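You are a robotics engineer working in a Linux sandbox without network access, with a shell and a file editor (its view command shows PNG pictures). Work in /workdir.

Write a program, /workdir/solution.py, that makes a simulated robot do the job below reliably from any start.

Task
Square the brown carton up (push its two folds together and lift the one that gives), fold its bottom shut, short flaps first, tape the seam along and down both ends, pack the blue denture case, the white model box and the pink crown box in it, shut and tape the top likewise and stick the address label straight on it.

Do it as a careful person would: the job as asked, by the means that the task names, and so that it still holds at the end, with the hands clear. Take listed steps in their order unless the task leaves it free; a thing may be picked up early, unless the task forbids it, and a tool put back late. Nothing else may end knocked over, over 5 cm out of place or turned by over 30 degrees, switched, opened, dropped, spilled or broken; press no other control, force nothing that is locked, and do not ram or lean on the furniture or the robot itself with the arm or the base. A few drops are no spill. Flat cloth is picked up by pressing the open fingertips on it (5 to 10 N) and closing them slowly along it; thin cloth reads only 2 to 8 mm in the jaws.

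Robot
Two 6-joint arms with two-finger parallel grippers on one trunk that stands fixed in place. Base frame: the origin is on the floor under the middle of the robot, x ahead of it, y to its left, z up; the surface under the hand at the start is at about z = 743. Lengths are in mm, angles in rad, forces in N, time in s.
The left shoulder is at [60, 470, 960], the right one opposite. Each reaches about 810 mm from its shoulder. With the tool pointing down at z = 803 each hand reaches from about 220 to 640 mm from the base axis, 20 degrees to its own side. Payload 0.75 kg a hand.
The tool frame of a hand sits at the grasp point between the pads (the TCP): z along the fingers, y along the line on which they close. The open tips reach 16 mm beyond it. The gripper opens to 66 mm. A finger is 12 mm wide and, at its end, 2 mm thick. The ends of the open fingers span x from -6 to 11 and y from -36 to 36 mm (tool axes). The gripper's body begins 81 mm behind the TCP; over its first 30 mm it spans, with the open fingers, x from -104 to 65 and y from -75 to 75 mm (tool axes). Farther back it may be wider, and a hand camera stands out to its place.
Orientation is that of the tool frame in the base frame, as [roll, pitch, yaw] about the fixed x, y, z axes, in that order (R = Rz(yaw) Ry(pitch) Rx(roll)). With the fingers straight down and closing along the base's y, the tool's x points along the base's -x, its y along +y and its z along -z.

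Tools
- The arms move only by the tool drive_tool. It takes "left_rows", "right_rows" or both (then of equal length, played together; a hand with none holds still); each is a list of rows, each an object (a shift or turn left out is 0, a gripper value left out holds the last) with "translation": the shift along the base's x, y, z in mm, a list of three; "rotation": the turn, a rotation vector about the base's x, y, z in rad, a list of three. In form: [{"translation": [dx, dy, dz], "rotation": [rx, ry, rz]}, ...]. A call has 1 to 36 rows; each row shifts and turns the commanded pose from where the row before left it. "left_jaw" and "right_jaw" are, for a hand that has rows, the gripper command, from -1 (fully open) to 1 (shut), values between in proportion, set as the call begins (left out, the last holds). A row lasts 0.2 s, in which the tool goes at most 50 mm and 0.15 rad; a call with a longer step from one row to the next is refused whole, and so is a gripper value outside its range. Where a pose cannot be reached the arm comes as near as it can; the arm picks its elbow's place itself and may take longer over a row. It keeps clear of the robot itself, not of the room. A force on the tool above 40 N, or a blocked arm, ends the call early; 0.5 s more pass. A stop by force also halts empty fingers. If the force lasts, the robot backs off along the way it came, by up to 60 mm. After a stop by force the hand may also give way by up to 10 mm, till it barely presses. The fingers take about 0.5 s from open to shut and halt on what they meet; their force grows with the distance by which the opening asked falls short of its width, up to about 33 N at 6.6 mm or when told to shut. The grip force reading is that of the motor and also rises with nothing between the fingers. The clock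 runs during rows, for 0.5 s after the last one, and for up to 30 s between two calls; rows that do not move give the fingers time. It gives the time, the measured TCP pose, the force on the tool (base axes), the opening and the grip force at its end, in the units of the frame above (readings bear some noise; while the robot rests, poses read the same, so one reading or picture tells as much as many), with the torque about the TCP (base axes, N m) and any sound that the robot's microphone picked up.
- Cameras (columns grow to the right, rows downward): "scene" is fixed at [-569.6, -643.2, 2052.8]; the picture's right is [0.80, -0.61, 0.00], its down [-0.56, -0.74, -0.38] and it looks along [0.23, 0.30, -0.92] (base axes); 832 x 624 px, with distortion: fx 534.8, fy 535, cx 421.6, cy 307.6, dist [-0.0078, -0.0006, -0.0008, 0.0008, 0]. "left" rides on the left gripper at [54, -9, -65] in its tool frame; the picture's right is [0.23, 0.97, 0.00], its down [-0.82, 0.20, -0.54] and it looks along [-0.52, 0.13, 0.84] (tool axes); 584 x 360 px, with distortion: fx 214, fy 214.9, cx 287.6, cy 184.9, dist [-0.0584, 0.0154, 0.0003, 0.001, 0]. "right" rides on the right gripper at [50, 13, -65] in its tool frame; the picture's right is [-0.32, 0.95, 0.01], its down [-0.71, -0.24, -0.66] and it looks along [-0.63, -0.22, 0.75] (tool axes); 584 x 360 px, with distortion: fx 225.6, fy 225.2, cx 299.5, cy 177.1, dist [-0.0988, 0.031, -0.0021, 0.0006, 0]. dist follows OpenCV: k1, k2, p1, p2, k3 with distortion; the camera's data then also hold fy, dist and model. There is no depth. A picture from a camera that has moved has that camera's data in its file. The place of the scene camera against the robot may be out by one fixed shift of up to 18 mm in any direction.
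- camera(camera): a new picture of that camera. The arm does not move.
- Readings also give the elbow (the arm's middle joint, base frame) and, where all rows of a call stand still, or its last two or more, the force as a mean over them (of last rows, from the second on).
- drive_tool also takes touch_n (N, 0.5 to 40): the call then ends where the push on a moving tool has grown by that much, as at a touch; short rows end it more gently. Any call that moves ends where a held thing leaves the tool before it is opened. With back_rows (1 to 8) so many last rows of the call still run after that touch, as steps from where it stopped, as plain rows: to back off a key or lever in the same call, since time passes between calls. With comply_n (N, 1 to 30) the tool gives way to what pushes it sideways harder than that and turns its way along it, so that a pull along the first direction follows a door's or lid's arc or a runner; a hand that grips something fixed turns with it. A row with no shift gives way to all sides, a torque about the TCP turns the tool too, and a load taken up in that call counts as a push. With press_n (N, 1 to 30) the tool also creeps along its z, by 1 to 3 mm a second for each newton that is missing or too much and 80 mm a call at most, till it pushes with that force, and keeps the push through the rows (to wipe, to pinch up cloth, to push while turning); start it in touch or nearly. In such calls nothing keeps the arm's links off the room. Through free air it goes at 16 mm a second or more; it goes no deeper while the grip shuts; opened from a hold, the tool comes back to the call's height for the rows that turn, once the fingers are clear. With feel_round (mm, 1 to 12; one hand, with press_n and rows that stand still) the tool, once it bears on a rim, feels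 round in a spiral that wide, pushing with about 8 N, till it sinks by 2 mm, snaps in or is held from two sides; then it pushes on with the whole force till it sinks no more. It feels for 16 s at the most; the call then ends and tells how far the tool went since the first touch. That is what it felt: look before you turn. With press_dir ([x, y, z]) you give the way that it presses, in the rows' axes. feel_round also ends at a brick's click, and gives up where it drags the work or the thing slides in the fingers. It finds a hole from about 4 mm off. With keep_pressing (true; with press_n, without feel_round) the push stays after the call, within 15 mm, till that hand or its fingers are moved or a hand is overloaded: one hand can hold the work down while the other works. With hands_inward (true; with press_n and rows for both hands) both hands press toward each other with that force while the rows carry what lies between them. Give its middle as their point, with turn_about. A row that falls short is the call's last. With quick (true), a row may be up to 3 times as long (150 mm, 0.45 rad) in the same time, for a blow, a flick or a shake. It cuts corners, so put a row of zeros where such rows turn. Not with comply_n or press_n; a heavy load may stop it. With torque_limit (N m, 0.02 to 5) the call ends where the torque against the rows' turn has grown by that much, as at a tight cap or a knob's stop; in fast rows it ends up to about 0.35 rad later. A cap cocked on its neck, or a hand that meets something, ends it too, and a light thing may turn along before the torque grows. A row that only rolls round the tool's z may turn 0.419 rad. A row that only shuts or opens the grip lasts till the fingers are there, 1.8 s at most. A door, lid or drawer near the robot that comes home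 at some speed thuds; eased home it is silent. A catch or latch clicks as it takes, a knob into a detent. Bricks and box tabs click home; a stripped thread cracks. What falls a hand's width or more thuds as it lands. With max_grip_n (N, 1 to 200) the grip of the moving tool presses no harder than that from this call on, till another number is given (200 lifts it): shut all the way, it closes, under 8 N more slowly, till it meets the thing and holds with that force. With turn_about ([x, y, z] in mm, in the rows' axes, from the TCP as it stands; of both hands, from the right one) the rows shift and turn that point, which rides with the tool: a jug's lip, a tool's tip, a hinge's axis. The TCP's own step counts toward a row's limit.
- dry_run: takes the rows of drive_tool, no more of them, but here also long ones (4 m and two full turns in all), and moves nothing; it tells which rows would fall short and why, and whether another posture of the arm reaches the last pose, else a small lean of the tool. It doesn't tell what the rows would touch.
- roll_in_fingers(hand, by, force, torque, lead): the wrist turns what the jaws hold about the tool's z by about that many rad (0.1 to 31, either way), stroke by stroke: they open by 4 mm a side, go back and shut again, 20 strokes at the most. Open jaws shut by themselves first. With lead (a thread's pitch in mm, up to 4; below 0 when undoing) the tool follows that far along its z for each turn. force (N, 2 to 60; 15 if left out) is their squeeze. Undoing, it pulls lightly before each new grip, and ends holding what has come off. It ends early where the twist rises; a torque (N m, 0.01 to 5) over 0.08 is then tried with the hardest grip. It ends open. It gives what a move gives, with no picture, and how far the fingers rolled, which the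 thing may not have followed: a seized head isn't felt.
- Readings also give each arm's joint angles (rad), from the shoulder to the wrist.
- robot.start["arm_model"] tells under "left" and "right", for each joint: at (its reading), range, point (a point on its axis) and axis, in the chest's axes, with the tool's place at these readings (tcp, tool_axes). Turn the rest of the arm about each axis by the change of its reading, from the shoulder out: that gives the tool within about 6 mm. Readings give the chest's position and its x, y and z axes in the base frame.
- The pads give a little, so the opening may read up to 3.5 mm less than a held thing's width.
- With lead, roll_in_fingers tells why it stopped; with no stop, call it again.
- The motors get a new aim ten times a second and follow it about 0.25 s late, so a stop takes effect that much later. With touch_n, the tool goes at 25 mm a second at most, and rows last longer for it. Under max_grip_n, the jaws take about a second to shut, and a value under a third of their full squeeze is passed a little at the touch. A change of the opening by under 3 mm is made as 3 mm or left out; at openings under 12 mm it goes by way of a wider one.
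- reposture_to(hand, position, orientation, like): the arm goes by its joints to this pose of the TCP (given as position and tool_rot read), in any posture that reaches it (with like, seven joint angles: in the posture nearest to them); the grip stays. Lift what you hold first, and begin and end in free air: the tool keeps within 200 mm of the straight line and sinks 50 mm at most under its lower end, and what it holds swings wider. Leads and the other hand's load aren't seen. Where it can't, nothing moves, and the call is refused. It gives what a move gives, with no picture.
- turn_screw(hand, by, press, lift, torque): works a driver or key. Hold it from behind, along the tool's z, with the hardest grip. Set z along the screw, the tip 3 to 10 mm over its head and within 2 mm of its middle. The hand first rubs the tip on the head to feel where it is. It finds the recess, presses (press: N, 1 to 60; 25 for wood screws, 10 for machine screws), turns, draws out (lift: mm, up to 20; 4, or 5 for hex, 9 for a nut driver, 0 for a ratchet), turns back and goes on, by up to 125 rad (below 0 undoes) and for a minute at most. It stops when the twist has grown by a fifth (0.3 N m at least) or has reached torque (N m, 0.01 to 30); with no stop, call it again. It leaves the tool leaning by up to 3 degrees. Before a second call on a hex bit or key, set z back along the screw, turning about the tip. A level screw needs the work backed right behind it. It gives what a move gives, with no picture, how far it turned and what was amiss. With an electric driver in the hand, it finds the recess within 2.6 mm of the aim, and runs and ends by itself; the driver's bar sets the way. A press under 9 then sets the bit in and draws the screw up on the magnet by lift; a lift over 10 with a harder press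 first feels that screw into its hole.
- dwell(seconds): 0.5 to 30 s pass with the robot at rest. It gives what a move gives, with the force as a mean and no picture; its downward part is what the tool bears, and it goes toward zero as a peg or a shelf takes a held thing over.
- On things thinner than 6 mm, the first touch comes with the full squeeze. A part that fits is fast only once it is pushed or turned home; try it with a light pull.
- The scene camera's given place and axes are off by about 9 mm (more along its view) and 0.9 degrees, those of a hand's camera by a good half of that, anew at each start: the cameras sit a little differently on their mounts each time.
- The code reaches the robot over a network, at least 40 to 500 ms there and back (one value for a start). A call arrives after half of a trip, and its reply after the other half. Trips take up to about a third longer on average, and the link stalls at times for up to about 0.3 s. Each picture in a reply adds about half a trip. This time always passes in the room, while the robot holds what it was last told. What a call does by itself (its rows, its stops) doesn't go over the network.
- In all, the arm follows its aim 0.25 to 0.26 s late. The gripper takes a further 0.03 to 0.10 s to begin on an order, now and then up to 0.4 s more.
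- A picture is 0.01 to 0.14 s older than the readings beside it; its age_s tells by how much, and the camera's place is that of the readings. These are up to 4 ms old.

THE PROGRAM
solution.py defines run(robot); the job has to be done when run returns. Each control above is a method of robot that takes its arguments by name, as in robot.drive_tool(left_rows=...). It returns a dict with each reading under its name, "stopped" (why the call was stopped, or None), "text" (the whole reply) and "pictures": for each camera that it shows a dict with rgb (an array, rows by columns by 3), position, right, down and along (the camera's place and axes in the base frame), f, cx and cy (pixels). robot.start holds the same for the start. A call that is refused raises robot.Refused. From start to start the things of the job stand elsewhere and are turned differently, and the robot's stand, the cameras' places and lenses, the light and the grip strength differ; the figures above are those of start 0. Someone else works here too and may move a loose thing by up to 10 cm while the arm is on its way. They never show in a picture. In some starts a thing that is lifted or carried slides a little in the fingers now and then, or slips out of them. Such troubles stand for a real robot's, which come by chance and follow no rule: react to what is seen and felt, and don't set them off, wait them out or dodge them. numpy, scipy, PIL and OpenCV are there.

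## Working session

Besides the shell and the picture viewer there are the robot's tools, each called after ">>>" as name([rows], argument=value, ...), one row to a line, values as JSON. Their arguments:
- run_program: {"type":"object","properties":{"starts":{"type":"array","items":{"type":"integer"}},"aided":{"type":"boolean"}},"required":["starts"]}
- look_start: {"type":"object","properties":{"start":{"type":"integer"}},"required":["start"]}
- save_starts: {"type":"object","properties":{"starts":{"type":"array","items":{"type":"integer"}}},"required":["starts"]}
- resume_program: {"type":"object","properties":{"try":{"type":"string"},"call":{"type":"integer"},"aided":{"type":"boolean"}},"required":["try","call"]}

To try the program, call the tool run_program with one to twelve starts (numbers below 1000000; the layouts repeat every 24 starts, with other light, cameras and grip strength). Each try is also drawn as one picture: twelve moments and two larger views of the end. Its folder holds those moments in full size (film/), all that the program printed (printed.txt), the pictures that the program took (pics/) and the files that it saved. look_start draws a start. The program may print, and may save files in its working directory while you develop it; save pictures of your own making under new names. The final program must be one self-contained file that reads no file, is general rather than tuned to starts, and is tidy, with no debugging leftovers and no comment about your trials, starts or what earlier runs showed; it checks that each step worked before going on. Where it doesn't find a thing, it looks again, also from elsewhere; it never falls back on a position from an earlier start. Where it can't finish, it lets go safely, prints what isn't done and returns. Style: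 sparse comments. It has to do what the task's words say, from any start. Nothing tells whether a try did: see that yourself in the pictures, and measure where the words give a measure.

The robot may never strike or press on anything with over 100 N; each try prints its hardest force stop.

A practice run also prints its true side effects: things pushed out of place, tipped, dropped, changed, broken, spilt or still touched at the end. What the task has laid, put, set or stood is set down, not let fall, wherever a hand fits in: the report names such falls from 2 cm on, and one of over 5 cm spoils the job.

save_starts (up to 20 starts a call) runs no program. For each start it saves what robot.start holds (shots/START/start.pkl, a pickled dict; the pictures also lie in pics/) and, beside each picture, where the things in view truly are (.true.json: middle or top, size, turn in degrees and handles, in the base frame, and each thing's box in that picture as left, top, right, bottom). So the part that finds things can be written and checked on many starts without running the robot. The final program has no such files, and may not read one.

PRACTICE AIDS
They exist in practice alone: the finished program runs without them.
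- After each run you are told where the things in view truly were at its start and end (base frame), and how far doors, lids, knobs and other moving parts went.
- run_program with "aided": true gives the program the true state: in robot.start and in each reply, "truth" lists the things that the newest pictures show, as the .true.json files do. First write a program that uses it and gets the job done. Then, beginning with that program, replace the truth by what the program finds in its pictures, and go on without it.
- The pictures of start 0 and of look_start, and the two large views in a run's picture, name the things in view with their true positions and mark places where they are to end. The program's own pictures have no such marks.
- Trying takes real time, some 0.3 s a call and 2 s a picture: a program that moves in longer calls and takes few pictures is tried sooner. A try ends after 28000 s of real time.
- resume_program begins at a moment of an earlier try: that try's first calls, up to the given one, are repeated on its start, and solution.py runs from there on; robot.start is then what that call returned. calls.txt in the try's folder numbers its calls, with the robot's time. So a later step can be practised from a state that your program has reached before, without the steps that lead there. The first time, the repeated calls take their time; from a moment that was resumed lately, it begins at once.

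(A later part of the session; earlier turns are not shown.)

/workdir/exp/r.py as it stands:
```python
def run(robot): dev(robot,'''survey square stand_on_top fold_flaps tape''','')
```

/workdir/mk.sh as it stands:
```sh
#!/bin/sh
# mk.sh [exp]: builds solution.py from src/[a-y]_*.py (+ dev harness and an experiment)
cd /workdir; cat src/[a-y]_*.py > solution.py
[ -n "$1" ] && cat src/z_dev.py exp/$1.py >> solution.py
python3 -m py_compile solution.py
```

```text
truly, parts that move: brown carton back wall turns from 90 (shut) to 0 (open) degrees: 178 at the start, 45 to 178 on the way, 90 at the end; brown carton left wall turns from 90 (shut) to 0 (open) degrees: 2 at the start, 2 to 135 on the way, 90 at the end; brown carton back bottom flap turns from 90 (shut) to 0 (open) degrees: 0 at the start, -0.5 to 90.3 on the way, 50.5 at the end; brown carton front bottom flap turns from 90 (shut) to 0 (open) degrees: 0 at the start, -0.2 to 90.3 on the way, 46.8 at the end; brown carton left bottom flap turns from 90 (shut) to 0 (open) degrees: 0 at the start, 0 to 118.4 on the way, 86.8 at the end; brown carton back top flap turns from 90 (shut) to 0 (open) degrees: 0 at the start, -0.6 to 5.5 on the way, 0.8 at the end; brown carton left top flap turns from 90 (shut) to 0 (open) degrees: 0 at the start, 0 to 0 on the way, -0 at the end; brown carton front top flap turns from 90 (shut) to 0 (open) degrees: 0 at the start, -4.4 to 1.5 on the way, 0.5 at the end
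385 FAILED tape the tape gun is not to be seen ['tape:1692', 'lay_gun:1572', 'locate:1157']

start 19: the program ran to its end; ended at 793 s after 412 calls; force stops 0; side effects: wj gun on the floor; picture: runs/074_start19/film.png
truly, at the start (base frame, mm): brown carton middle [418.0, -67.0, 744.0], turned -51.0 degrees; blue denture case middle [302.0, 126.0, 762.0], turned 101.0 degrees; brown carton inside top [387.0, -92.0, 816.0], turned -51.0 degrees; white model box middle [392.0, 160.0, 766.0], turned -10.0 degrees; pink crown box middle [489.0, 236.0, 755.0], turned 5.0 degrees; address label middle [649.0, 194.0, 818.0], turned -55.0 degrees; brown carton left bottom flap middle [339.0, -92.0, 750.0], turned to 0.0 degrees (shut 90.0, open 0.0); brown carton front bottom flap middle [355.0, -118.0, 744.0], turned to 0.0 degrees (shut 90.0, open 0.0); brown carton left wall middle [399.0, -43.0, 750.0], turned to 2.0 degrees (shut 90.0, open 0.0); brown carton left top flap middle [459.0, 5.0, 750.0], turned to 0.0 degrees (shut 90.0, open 0.0); brown carton front top flap middle [481.0, -16.0, 744.0], turned to 0.0 degrees (shut 90.0, open 0.0); brown carton back bottom flap middle [443.0, -227.0, 753.0], turned to 0.0 degrees (shut 90.0, open 0.0); brown carton back wall middle [506.0, -176.0, 753.0], turned to 178.0 degrees (shut 90.0, open 0.0); new pink lower denture middle [396.0, 347.0, 752.0], turned -132.0 degrees; brown carton right bottom flap middle [465.0, -248.0, 747.0], turned to -0.0 degrees (shut 90.0, open 0.0); brown carton right wall middle [525.0, -199.0, 747.0], turned to 2.0 degrees (shut 90.0, open 0.0)
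truly, at the end (base frame, mm): brown carton middle [325.0, -99.0, 859.0], turned -78.0 degrees; blue denture case middle [302.0, 126.0, 762.0], turned 101.0 degrees; brown carton inside top [395.0, -84.0, 898.0], turned -78.0 degrees; white model box middle [392.0, 160.0, 766.0], turned -10.0 degrees; pink crown box middle [489.0, 236.0, 755.0], turned 5.0 degrees; address label middle [649.0, 194.0, 818.0], turned -55.0 degrees; black brush wheel middle [496.0, -483.0, 748.0], turned 98.0 degrees; blue felt cone middle [429.0, -498.0, 758.0], turned 63.0 degrees; white felt cone middle [435.0, -592.0, 766.0], turned 90.0 degrees; yellow mop wheel middle [525.0, -592.0, 748.0], turned 117.0 degrees; grey felt cone middle [477.0, -617.0, 762.0], turned 103.0 degrees; brown carton right wall middle [417.0, -183.0, 859.0], turned to 89.9 degrees (shut 90.0, open 0.0); brown carton right bottom flap middle [410.0, -148.0, 901.0], turned to 90.0 degrees (shut 90.0, open 0.0); brown carton front bottom flap middle [360.0, -91.0, 904.0], turned to 90.3 degrees (shut 90.0, open 0.0); brown carton left bottom flap middle [382.0, -19.0, 901.0], turned to 90.0 degrees (shut 90.0, open 0.0); brown carton right top flap middle [417.0, -183.0, 781.0], turned to 0.0 degrees (shut 90.0, open 0.0)
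truly, parts that move: brown carton left bottom flap turns from 90 (shut) to 0 (open) degrees: 0 at the start, 0 to 105.4 on the way, 90 at the end; brown carton front bottom flap turns from 90 (shut) to 0 (open) degrees: 0 at the start, 0 to 90.3 on the way, 90.3 at the end; brown carton left wall turns from 90 (shut) to 0 (open) degrees: 2 at the start, 2 to 135 on the way, 89.9 at the end; brown carton left top flap turns from 90 (shut) to 0 (open) degrees: 0 at the start, 0 to 0 on the way, -0 at the end; brown carton front top flap turns from 90 (shut) to 0 (open) degrees: 0 at the start, -0.4 to 2.5 on the way, 0.8 at the end; brown carton back bottom flap turns from 90 (shut) to 0 (open) degrees: 0 at the start, 0 to 90.3 on the way, 90.3 at the end; brown carton back wall turns from 90 (shut) to 0 (open) degrees: 178 at the start, 45 to 178 on the way, 90.1 at the end; brown carton right bottom flap turns from 90 (shut) to 0 (open) degrees: -0 at the start, -0 to 103 on the way, 90 at the end
412 FAILED tape the tape gun is not to be seen ['tape:1692', 'lay_gun:1572', 'locate:1157']

start 21: the program ran to its end; ended at 711 s after 384 calls; force stops 0; side effects: wj gun on the floor; picture: runs/074_start21/film.png
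truly, at the start (base frame, mm): brown carton middle [381.0, 22.0, 742.0], turned -83.0 degrees; blue denture case middle [352.0, 198.0, 758.0], turned -76.0 degrees; brown carton inside top [341.0, 17.0, 813.0], turned -83.0 degrees; white model box middle [481.0, 266.0, 762.0], turned -61.0 degrees; pink crown box middle [438.0, 197.0, 752.0], turned -176.0 degrees; address label middle [633.0, 148.0, 815.0], turned -113.0 degrees; brown carton back wall middle [397.0, -117.0, 751.0], turned to 178.0 degrees (shut 90.0, open 0.0); brown carton back bottom flap middle [317.0, -127.0, 751.0], turned to 0.0 degrees (shut 90.0, open 0.0); brown carton front bottom flap middle [300.0, 12.0, 742.0], turned to 0.0 degrees (shut 90.0, open 0.0); brown carton left bottom flap middle [300.0, 43.0, 748.0], turned to 0.0 degrees (shut 90.0, open 0.0); brown carton left wall middle [377.0, 52.0, 748.0], turned to 2.0 degrees (shut 90.0, open 0.0); brown carton back top flap middle [478.0, -107.0, 751.0], turned to 0.0 degrees (shut 90.0, open 0.0); brown carton front top flap middle [461.0, 32.0, 742.0], turned to 0.0 degrees (shut 90.0, open 0.0); brown carton left top flap middle [454.0, 61.0, 748.0], turned to 0.0 degrees (shut 90.0, open 0.0); brass thumb nut middle [533.0, 488.0, 854.0], turned -147.0 degrees; red tape gun middle [467.0, -302.0, 769.0], turned -2.0 degrees
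truly, at the end (base frame, mm): brown carton middle [304.0, -99.0, 856.0], turned -81.0 degrees; blue denture case middle [352.0, 198.0, 758.0], turned -76.0 degrees; brown carton inside top [374.0, -87.0, 896.0], turned -81.0 degrees; white model box middle [481.0, 266.0, 762.0], turned -61.0 degrees; pink crown box middle [438.0, 197.0, 752.0], turned -176.0 degrees; address label middle [633.0, 148.0, 815.0], turned -113.0 degrees; brown carton right wall middle [391.0, -188.0, 856.0], turned to 89.9 degrees (shut 90.0, open 0.0); brown carton right bottom flap middle [385.0, -152.0, 898.0], turned to 90.0 degrees (shut 90.0, open 0.0); black brush wheel middle [444.0, -461.0, 746.0], turned 136.0 degrees; white felt cone middle [350.0, -504.0, 765.0], turned 89.0 degrees; brown carton right top flap middle [391.0, -188.0, 779.0], turned to -0.0 degrees (shut 90.0, open 0.0); yellow mop wheel middle [425.0, -552.0, 746.0], turned 101.0 degrees; brown carton back bottom flap middle [410.0, -81.0, 902.0], turned to 90.3 degrees (shut 90.0, open 0.0); brown carton front bottom flap middle [339.0, -93.0, 902.0], turned to 90.3 degrees (shut 90.0, open 0.0); grey felt cone middle [319.0, -582.0, 761.0], turned 103.0 degrees; brown carton left bottom flap middle [364.0, -22.0, 898.0], turned to 90.0 degrees (shut 90.0, open 0.0)
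truly, parts that move: brown carton back wall turns from 90 (shut) to 0 (open) degrees: 178 at the start, 45 to 178 on the way, 90.1 at the end; brown carton back bottom flap turns from 90 (shut) to 0 (open) degrees: 0 at the start, 0 to 90.4 on the way, 90.3 at the end; brown carton front bottom flap turns from 90 (shut) to 0 (open) degrees: 0 at the start, -0.8 to 90.3 on the way, 90.3 at the end; brown carton left bottom flap turns from 90 (shut) to 0 (open) degrees: 0 at the start, 0 to 113.9 on the way, 90 at the end; brown carton left wall turns from 90 (shut) to 0 (open) degrees: 2 at the start, 2 to 135 on the way, 89.9 at the end; brown carton back top flap turns from 90 (shut) to 0 (open) degrees: 0 at the start, -1.8 to 1.4 on the way, 0.8 at the end; brown carton front top flap turns from 90 (shut) to 0 (open) degrees: 0 at the start, 0 to 2.7 on the way, 0.9 at the end; brown carton left top flap turns from 90 (shut) to 0 (open) degrees: 0 at the start, 0 to 0 on the way, 0 at the end
384 FAILED tape the tape gun is not to be seen ['tape:1692', 'lay_gun:1572', 'locate:1157']

start 22: the program ran to its end; ended at 820 s after 410 calls; force stops 0; side effects: wj gun on the floor; picture: runs/074_start22/film.png
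truly, at the start (base frame, mm): brown carton middle [425.0, 26.0, 732.0], turned -72.0 degrees; blue denture case middle [333.0, 254.0, 749.0], turned -98.0 degrees; brown carton inside top [387.0, 14.0, 804.0], turned -72.0 degrees; white model box middle [421.0, 238.0, 752.0], turned 172.0 degrees; pink crown box middle [562.0, 271.0, 742.0], turned 80.0 degrees; address label middle [691.0, 229.0, 805.0], turned -100.0 degrees; new pink lower denture middle [504.0, 436.0, 741.0], turned -91.0 degrees; brown carton left bottom flap middle [342.0, 31.0, 738.0], turned to 0.0 degrees (shut 90.0, open 0.0); brown carton front bottom flap middle [347.0, 1.0, 732.0], turned to 0.0 degrees (shut 90.0, open 0.0); brass thumb nut middle [565.0, 537.0, 856.0], turned -107.0 degrees; brown carton left wall middle [415.0, 55.0, 738.0], turned to 2.0 degrees (shut 90.0, open 0.0); brown carton back bottom flap middle [391.0, -132.0, 741.0], turned to 0.0 degrees (shut 90.0, open 0.0); articulator top plate middle [546.0, 599.0, 851.0], turned -107.0 degrees; blue upper cast middle [524.0, 606.0, 832.0], turned -107.0 degrees; brown carton back wall middle [468.0, -107.0, 741.0], turned to 178.0 degrees (shut 90.0, open 0.0); pink upper denture middle [518.0, 607.0, 804.0], turned -107.0 degrees
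truly, at the end (base frame, mm): brown carton middle [324.0, -112.0, 847.0], turned -80.0 degrees; blue denture case middle [333.0, 254.0, 749.0], turned -98.0 degrees; brown carton inside top [394.0, -99.0, 886.0], turned -80.0 degrees; white model box middle [421.0, 238.0, 752.0], turned 172.0 degrees; pink crown box middle [562.0, 271.0, 742.0], turned 80.0 degrees; address label middle [691.0, 229.0, 805.0], turned -100.0 degrees; brown carton right wall middle [412.0, -199.0, 847.0], turned to 89.9 degrees (shut 90.0, open 0.0); brown carton right bottom flap middle [406.0, -164.0, 888.0], turned to 90.0 degrees (shut 90.0, open 0.0); blue felt cone middle [341.0, -405.0, 746.0], turned 101.0 degrees; black brush wheel middle [415.0, -424.0, 736.0], turned 88.0 degrees; white felt cone middle [310.0, -473.0, 754.0], turned 83.0 degrees; yellow mop wheel middle [423.0, -495.0, 736.0], turned 62.0 degrees; brown carton front bottom flap middle [359.0, -105.0, 892.0], turned to 90.3 degrees (shut 90.0, open 0.0); brown carton right top flap middle [412.0, -199.0, 769.0], turned to -0.0 degrees (shut 90.0, open 0.0); brown carton back bottom flap middle [430.0, -93.0, 892.0], turned to 90.3 degrees (shut 90.0, open 0.0); grey felt cone middle [297.0, -525.0, 750.0], turned 135.0 degrees
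truly, parts that move: brown carton left bottom flap turns from 90 (shut) to 0 (open) degrees: 0 at the start, 0 to 114.9 on the way, 90 at the end; brown carton front bottom flap turns from 90 (shut) to 0 (open) degrees: 0 at the start, -0.1 to 90.3 on the way, 90.3 at the end; brown carton left wall turns from 90 (shut) to 0 (open) degrees: 2 at the start, 2 to 135 on the way, 89.9 at the end; brown carton back bottom flap turns from 90 (shut) to 0 (open) degrees: 0 at the start, -0.3 to 90.3 on the way, 90.3 at the end; brown carton back wall turns from 90 (shut) to 0 (open) degrees: 178 at the start, 45 to 178 on the way, 90.1 at the end; brown carton left top flap turns from 90 (shut) to 0 (open) degrees: 0 at the start, 0 to 0 on the way, 0 at the end; brown carton front top flap turns from 90 (shut) to 0 (open) degrees: 0 at the start, -0.8 to 2.6 on the way, 0.1 at the end; brown carton back top flap turns from 90 (shut) to 0 (open) degrees: 0 at the start, -2.7 to 1.8 on the way, 1 at the end
410 FAILED tape the tape gun is not to be seen ['tape:1692', 'lay_gun:1572', 'locate:1157']

start 23: the program ran to its end; ended at 974 s after 491 calls; force stops 0; side effects: wj cone large tipped; wj cone small tipped; wj cone small was pushed out of place; wj wheel black was pushed out of place; wj cone large was pushed out of place; picture: runs/074_start23/film.png
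truly, at the start (base frame, mm): brown carton middle [443.0, -69.0, 736.0], turned -93.0 degrees; blue denture case middle [424.0, 166.0, 755.0], turned 91.0 degrees; brown carton inside top [403.0, -67.0, 808.0], turned -93.0 degrees; white model box middle [335.0, 161.0, 757.0], turned -89.0 degrees; pink crown box middle [551.0, 151.0, 747.0], turned -74.0 degrees; address label middle [633.0, 153.0, 810.0], turned -87.0 degrees; brown carton left bottom flap middle [367.0, -35.0, 743.0], turned to 0.0 degrees (shut 90.0, open 0.0); brown carton front bottom flap middle [362.0, -64.0, 736.0], turned to 0.0 degrees (shut 90.0, open 0.0); new pink lower denture middle [464.0, 367.0, 744.0], turned -130.0 degrees; brown carton back bottom flap middle [353.0, -204.0, 745.0], turned to 0.0 degrees (shut 90.0, open 0.0); brown carton left wall middle [445.0, -39.0, 743.0], turned to 2.0 degrees (shut 90.0, open 0.0); brass thumb nut middle [536.0, 462.0, 849.0], turned -86.0 degrees; brown carton back wall middle [435.0, -209.0, 745.0], turned to 178.0 degrees (shut 90.0, open 0.0); label feeder middle [659.0, 155.0, 772.0], turned -87.0 degrees; brown carton left top flap middle [522.0, -44.0, 743.0], turned to 0.0 degrees (shut 90.0, open 0.0); blue upper cast middle [479.0, 507.0, 827.0], turned -86.0 degrees
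truly, at the end (base frame, mm): brown carton middle [347.0, -109.0, 851.0], turned -84.0 degrees; blue denture case middle [424.0, 166.0, 755.0], turned 91.0 degrees; brown carton inside top [419.0, -102.0, 891.0], turned -84.0 degrees; white model box middle [335.0, 161.0, 757.0], turned -89.0 degrees; pink crown box middle [551.0, 151.0, 747.0], turned -74.0 degrees; address label middle [633.0, 153.0, 810.0], turned -87.0 degrees; red tape gun middle [460.0, -449.0, 766.0], turned -154.0 degrees; brown carton right wall middle [430.0, -203.0, 851.0], turned to 89.8 degrees (shut 90.0, open 0.0); brown carton right bottom flap middle [426.0, -168.0, 893.0], turned to 89.9 degrees (shut 90.0, open 0.0); white felt wheel middle [676.0, -542.0, 740.0], turned 123.0 degrees; brown carton front bottom flap middle [383.0, -105.0, 897.0], turned to 90.3 degrees (shut 90.0, open 0.0); yellow mop wheel middle [527.0, -592.0, 740.0], turned 101.0 degrees; black brush wheel middle [449.0, -566.0, 740.0], turned 132.0 degrees; brown carton left bottom flap middle [412.0, -36.0, 893.0], turned to 89.9 degrees (shut 90.0, open 0.0); grey felt cone middle [481.0, -614.0, 754.0], turned 77.0 degrees; brown carton right top flap middle [430.0, -203.0, 774.0], turned to 0.0 degrees (shut 90.0, open 0.0)
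truly, parts that move: brown carton left bottom flap turns from 90 (shut) to 0 (open) degrees: 0 at the start, 0 to 109.4 on the way, 89.9 at the end; brown carton front bottom flap turns from 90 (shut) to 0 (open) degrees: 0 at the start, 0 to 90.3 on the way, 90.3 at the end; brown carton back bottom flap turns from 90 (shut) to 0 (open) degrees: 0 at the start, -0.1 to 90.3 on the way, 90.2 at the end; brown carton left wall turns from 90 (shut) to 0 (open) degrees: 2 at the start, 2 to 135 on the way, 89.8 at the end; brown carton back wall turns from 90 (shut) to 0 (open) degrees: 178 at the start, 45 to 178 on the way, 90.2 at the end; brown carton left top flap turns from 90 (shut) to 0 (open) degrees: 0 at the start, 0 to 0 on the way, -0 at the end; brown carton front top flap turns from 90 (shut) to 0 (open) degrees: 0 at the start, -0.5 to 2.7 on the way, 0.5 at the end; brown carton back top flap turns from 90 (shut) to 0 (open) degrees: 0 at the start, -1.5 to 2.1 on the way, 1.5 at the end
491 FAILED tape the tape gun is not to be seen ['tape:1692', 'lay_gun:1572', 'locate:1157']
```

```bash
cd /workdir && wc -l src/*.py && cat go.sh tr.sh
```

```text
  190 src/a_geom.py
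  354 src/b_arm.py
   99 src/base0.py
  178 src/c_view.py
  128 src/d_fit.py
  173 src/e_things.py
  163 src/f_bench.py
  126 src/g_square.py
  163 src/h_fold.py
  224 src/i_tape.py
   18 src/y_job.py
   81 src/z_dev.py
 1897 total
#!/bin/sh
# go.sh 'steps' [state] : builds a dev solution
cd /workdir; ( [ -f exp/more.py ] && cat exp/more.py; echo "def run(robot): dev(robot,'''$1''','$2')" ) > exp/r.py; ./mk.sh r
#!/bin/sh
# tr.sh run [pattern]: trace lines of the runs
cd /workdir; for d in runs/$1*; do echo "## $d"; grep -E '^#[0-9]+ (>|REFUSED|   stopped)' $d/log.txt | grep -E "${2:-.}" | sed 's/^#//; s/ > / /; s/; the commanded.*//; s/(the readings.*//' | cut -c1-150; done
```

```bash
cd /workdir && cat src/i_tape.py
```

```text
# ---------------------------------------------------------------- taping

def gun_arc(gun, angle, grip):
    """The hand that holds the lying gun up by its handle while its nose stays on the table."""
    drawn = np.clip(norm((gun.p - SHOULDER * (1, -1, 1))[:2]) - 560, 0, 140) * min(angle / 36, 1)
    tilt = np.interp(angle, (0, 40, 90), (5, 15, grip[3] - 90))
    return gun @ Pose(vec(10 - drawn, 36, -28) + ry(angle) @ vec(grip[0] - 246, 0, 24), pointing(tilt)).ahead(-13)


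def gun_pose(rim, x, z, nose):
    """The gun with its roller at x and z in the plane of the seam, its nose swung from down toward the right end."""
    return rim @ Pose((x, 0, z), ry(90 - nose) @ rx(-90))


def tent_pose(rim, z):
    return rim @ tip_at((-72, 0, z + 2), inward(-1, 36), 8)


def rest_pose(rim, z=0):
    return rim @ tip_at((-15, -57, z + 2), inward(-1, 55, 55), 8)


SHOWN = 60, 85, -20


class Taping(Bench):
    def taping_ways(self, rim, x=HeldGun.x):
        stroke = ((-132, -43, -2), (-138, 20, -25), (30, 10, -30), SHOWN, (128, 10, -86), (114, -26, -88), (225, -20, -74))
        grip = HeldGun.grip(x)
        return [{self.left: [tent_pose(rim, 60), tent_pose(rim, 0)], self.right: [gun_pose(rim, *s) @ grip for s in stroke]},
                {self.left: [rest_pose(rim, 60), rest_pose(rim)]}]

    def carry_gun(self, play=0):
        grips = [self.held.grip(changed(self.held.x, 3, self.held.x[3] + d)) for d in {-play, 0, play}]
        self.right.load = np.vstack([carried(grip.inv(), self.held.bulk) for grip in grips])

    def take_gun(self):
        """Stands the gun on its nose and lifts it by the end of its handle."""
        right, gun = self.right, self.gun
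        self.held = HeldGun(right)

        def plan():
            arc = [gun_arc(gun.pose(gun.x), a, self.held.x) for a in range(0, 91, 10)]
            return [arc[0].raised(110), arc[0].raised(45)] + arc + [arc[-1].raised(60)]

        for _ in range(3):
            way = self.approach(gun, right, plan, 46)
            self.move({right: way[2].raised(26)})
            self.settle(right)
            self.move({right: way[2]}, 10)
            self.settle(right)
            self.jaws({right: 0}, 4, max_grip_n=200)
            for right.weight, part in ((3, way[3:7]), (0, way[7:-1]), (4.5, way[-1:])):
                if 15 < right.width < 30:
                    self.move({right: part}, 18, hold=1)
            if 15 < right.width < 30:
                break
            right.weight = 0
            self.jaws({right: 50})
            self.lift(60, right)
            self.locate(gun, [right])
        else:
            raise Failed('the tape gun does not stay in the hand')
        del self.things[gun.name]
        self.carry_gun(12)
        self.station(self.left, y=350)
        shown = gun_pose(self.carton.rim, *SHOWN) @ self.held.grip(self.held.x)
        self.reach({right: [shown] + self.taping_ways(self.carton.rim)[0][right]})

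    def swing_gun(self):
        """Tilts the hand until the gun's weight has swung it to an angle that suits the arm."""
        right, rim = self.right, self.carton.rim
        self.measure_gun()
        for more in range(24, 55, 6):
            short = HeldGun.x[3] - self.held.x[3]
            if abs(short) < 5 or abs(short) < 13 and right.plan(self.taping_ways(rim, self.held.x)[0][right])[0] > 8:
                break
            pivot = Pose(right.goal.ahead(-120).p, rim.R)
            tilted = pivot @ Pose(R=rx(short + more * np.sign(short))) @ pivot.inv() @ right.goal
            self.move({right: tilted.raised(30 * (short < 0))}, spin=0.06, hold=3)
            self.measure_gun()

    def lay_gun(self):
        right, place = self.right, self.gun.pose(self.gun.x)
        arc = [gun_arc(place, a, self.held.x) for a in range(90, -1, -5)]
        self.carry_gun(12)
        self.reach({right: [arc[0].raised(50)] + arc})
        self.settle(right, within=3)
        right.load = NO_LOAD
        for right.weight, part, step in ((1, arc[:1], 8), (-1, arc[1:11], 18), (1.5, arc[11:], 18)):
            self.move({right: part}, step, hold=1)
        right.weight = 0
        self.jaws({right: 46})
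        self.lift(90, right)
        self.put(self.gun, self.gun.x)
        self.locate(self.gun, [right])

    def measure_gun(self):
        """Shows the gun to the left hand's camera."""
        self.guide(self.carton.rim, [SHOWN], step=25)
        views = []
        for attempt in range(3):
            views += self.look(self.carton.rim @ (40, 0, 135), [self.left], 370, attempt, (24, 16, 34))
            if attempt:
                x, share = self.held.find(views)
                trace('held', x.round(), round(share, 2), true_grip(self))
                if share > SURE:
                    self.held.x = x
                    self.carry_gun(x[3])
                    self.guide(self.carton.rim, [SHOWN], step=25)
                    return
        raise Failed('the tape gun is not to be seen in the hand')

    def guide(self, rim, stops, push=(0, 0), step=8, pry=None, hold=0):
        """Takes the roller through the stops. Returns what was heard."""
        if pry is not None:
            self.held.x[4] = pry
        grip, self.heard = self.held.grip(self.held.x), ''
        way = filled([self.right.goal @ grip.inv()] + [gun_pose(rim, *stop) for stop in stops], 500, 0.08)
        self.move({self.right: [gun @ grip for gun in way[1:]]}, step, hold=hold,
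                  pushes={self.right: rim.R @ vec(push[0], 0, push[1])})
        return self.heard

    def stick(self, rim, clear, touching, push, pry):
        """Presses the roller on, a little to either side if need be, until the tape takes. Returns that line."""
        loose = self.held.x[4]
        for harder, y in ((1, 0), (1.2, 0), (1.15, 9), (1.15, -9)):
            line = rim @ Pose(EY * y)
            self.guide(line, [clear], pry=loose)
            self.settle(self.right, within=2)
            if 'rip' in self.guide(line, [touching], vec(*push) * harder, 6, pry * harder, 4):
                trace('stick', touching, harder, y)
                return line
        self.guide(rim, [clear], pry=loose)

    def hold_flaps(self):
        left, rim = self.left, self.carton.rim
        self.reach({left: [tent_pose(rim, 75).ahead(-30), tent_pose(rim, 0)]}, OPEN)
        self.move({left: tent_pose(rim, 55)})
        self.settle(left)
        self.move({left: tent_pose(rim, 18)}, 6, pushes={left: -8 * UP})
        self.move({left: tent_pose(rim, 0)}, 6, pushes={left: -14 * UP}, gaps={left: 36}, hold=2)

    def hold_edge(self):
        left, rim = self.left, self.carton.rim
        self.reach({left: [rest_pose(rim, 30).ahead(-40), rest_pose(rim)]}, 14)
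        self.move({left: rest_pose(rim, 16)})
        self.settle(left, within=2)
        self.move({left: rest_pose(rim)}, 5, pushes={left: -14 * UP}, hold=1)

    def let_go(self):
        self.move({self.left: [self.left.goal.raised(25), self.left.goal.raised(50).ahead(-50)]}, 12, pushes={self.left: NONE})

    def tape_right(self):
        """Tapes from the middle of the seam over the right end and down."""
        rim = self.carton.rim
        self.hold_flaps()
        if line := self.stick(rim, (22, 35, -30), (22, 12, -30), (0, -7), -1):
            self.guide(line, [(94, 12, -30)], (1, -7), 6)
            self.guide(line, [(128, 16, -35), (132, 6, -82), (130, -20, -82)], step=14, pry=-3)
            if line := self.stick(line @ Pose(-5 * EY), (126, -20, -82), (114, -20, -82), (-5, 0), -6):
                self.guide(line, [(114, -50, -82)], (-6, 0), 4, hold=1)
            self.guide(rim, [(150, -45, -76), (225, -35, -68), (215, 70, -30)], step=14)
        self.let_go()

    def tape_left(self):
        """Tapes up the left end and along the seam."""
        rim = self.carton.rim
        self.hold_edge()
        over = [(-100, 50, -28), (-138, 20, -25), (-138, -10, -15)]
        self.guide(rim, over, step=25)
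        if line := self.stick(rim, (-132, -43, -6), (-114, -43, -4), (5, 0), 10):
            self.guide(line, [(-124, -12, -14), (-114, 22, -28), (-90, 26, -28)], step=12, pry=1)
            if line := self.stick(rim, (-88, 20, -28), (-88, 12, -28), (0, -7), 0):
                self.guide(line, [(50, 12, -30)], (1, -7), 7)
            self.guide(rim, [(60, 60, -30), (180, 70, -30)], step=20)
        else:
            self.guide(rim, over[::-1], step=25)
        self.let_go()

    def bare_spots(self):
        """The places along the seam and down the ends, from the middle, that show no tape."""
        self.carton.taped = True
        self.put(self.carton, changed(self.carton.x, range(5, 9), 90))
        views, rim = self.locate_carton(), self.carton.rim
        for arm in self.free_arms():
            views += self.look(rim @ (-104 * arm.side, 0, -10), [arm], 290, 2, (40, 48, 32))
        along = np.array([s for s in range(-136, 137, 4) if not 96 < abs(s) < 112])
        down = np.maximum(abs(along) - 104, 0)
        path = np.column_stack([np.clip(along, -104, 104), 0 * along, -down])
        normals = np.where(down[:, None] > 0, np.sign(along)[:, None] * EX, UP) @ rim.R.T
        taped = False
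        for view in views:
            tone, seen = view.pick(view.tone, rim @ (path + vec(-12, -6, 6, 12, -44, -36, 36, 44)[:, None, None] * EY))
            warmth, facing = tone[..., 1:].sum(-1), (unit(view.pose.p - rim @ path) * normals).sum(1)
            taped |= seen.all(0) & (facing > 0.2) & (warmth[:4].mean(0) - warmth[4:].mean(0) > 0.22)
        self.carton.taped = taped[abs(along) < 100].mean() > 0.15
        return along[~taped]

    def tape(self):
        ends = [1, -1]
        for _ in range(4):
            self.take_gun()
            for end in ends:
                for _ in range(3):
                    self.swing_gun()
                    self.locate_carton()
                    self.attempt(self.tape_right if end > 0 else self.tape_left)
                    if not self.carton.taped:
                        trace('bare', self.bare_spots())
                    if self.carton.taped:
                        break
                else:
                    raise Failed('the tape does not take')
            self.measure_gun()
            self.lay_gun()
            bare = self.bare_spots()
            trace('bare', bare)
            ends = [end for end in (1, -1) if (end * (bare - 30) > 0).any()]
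            if not ends:
                return
        raise Failed('the tape does not cover the seam')
```

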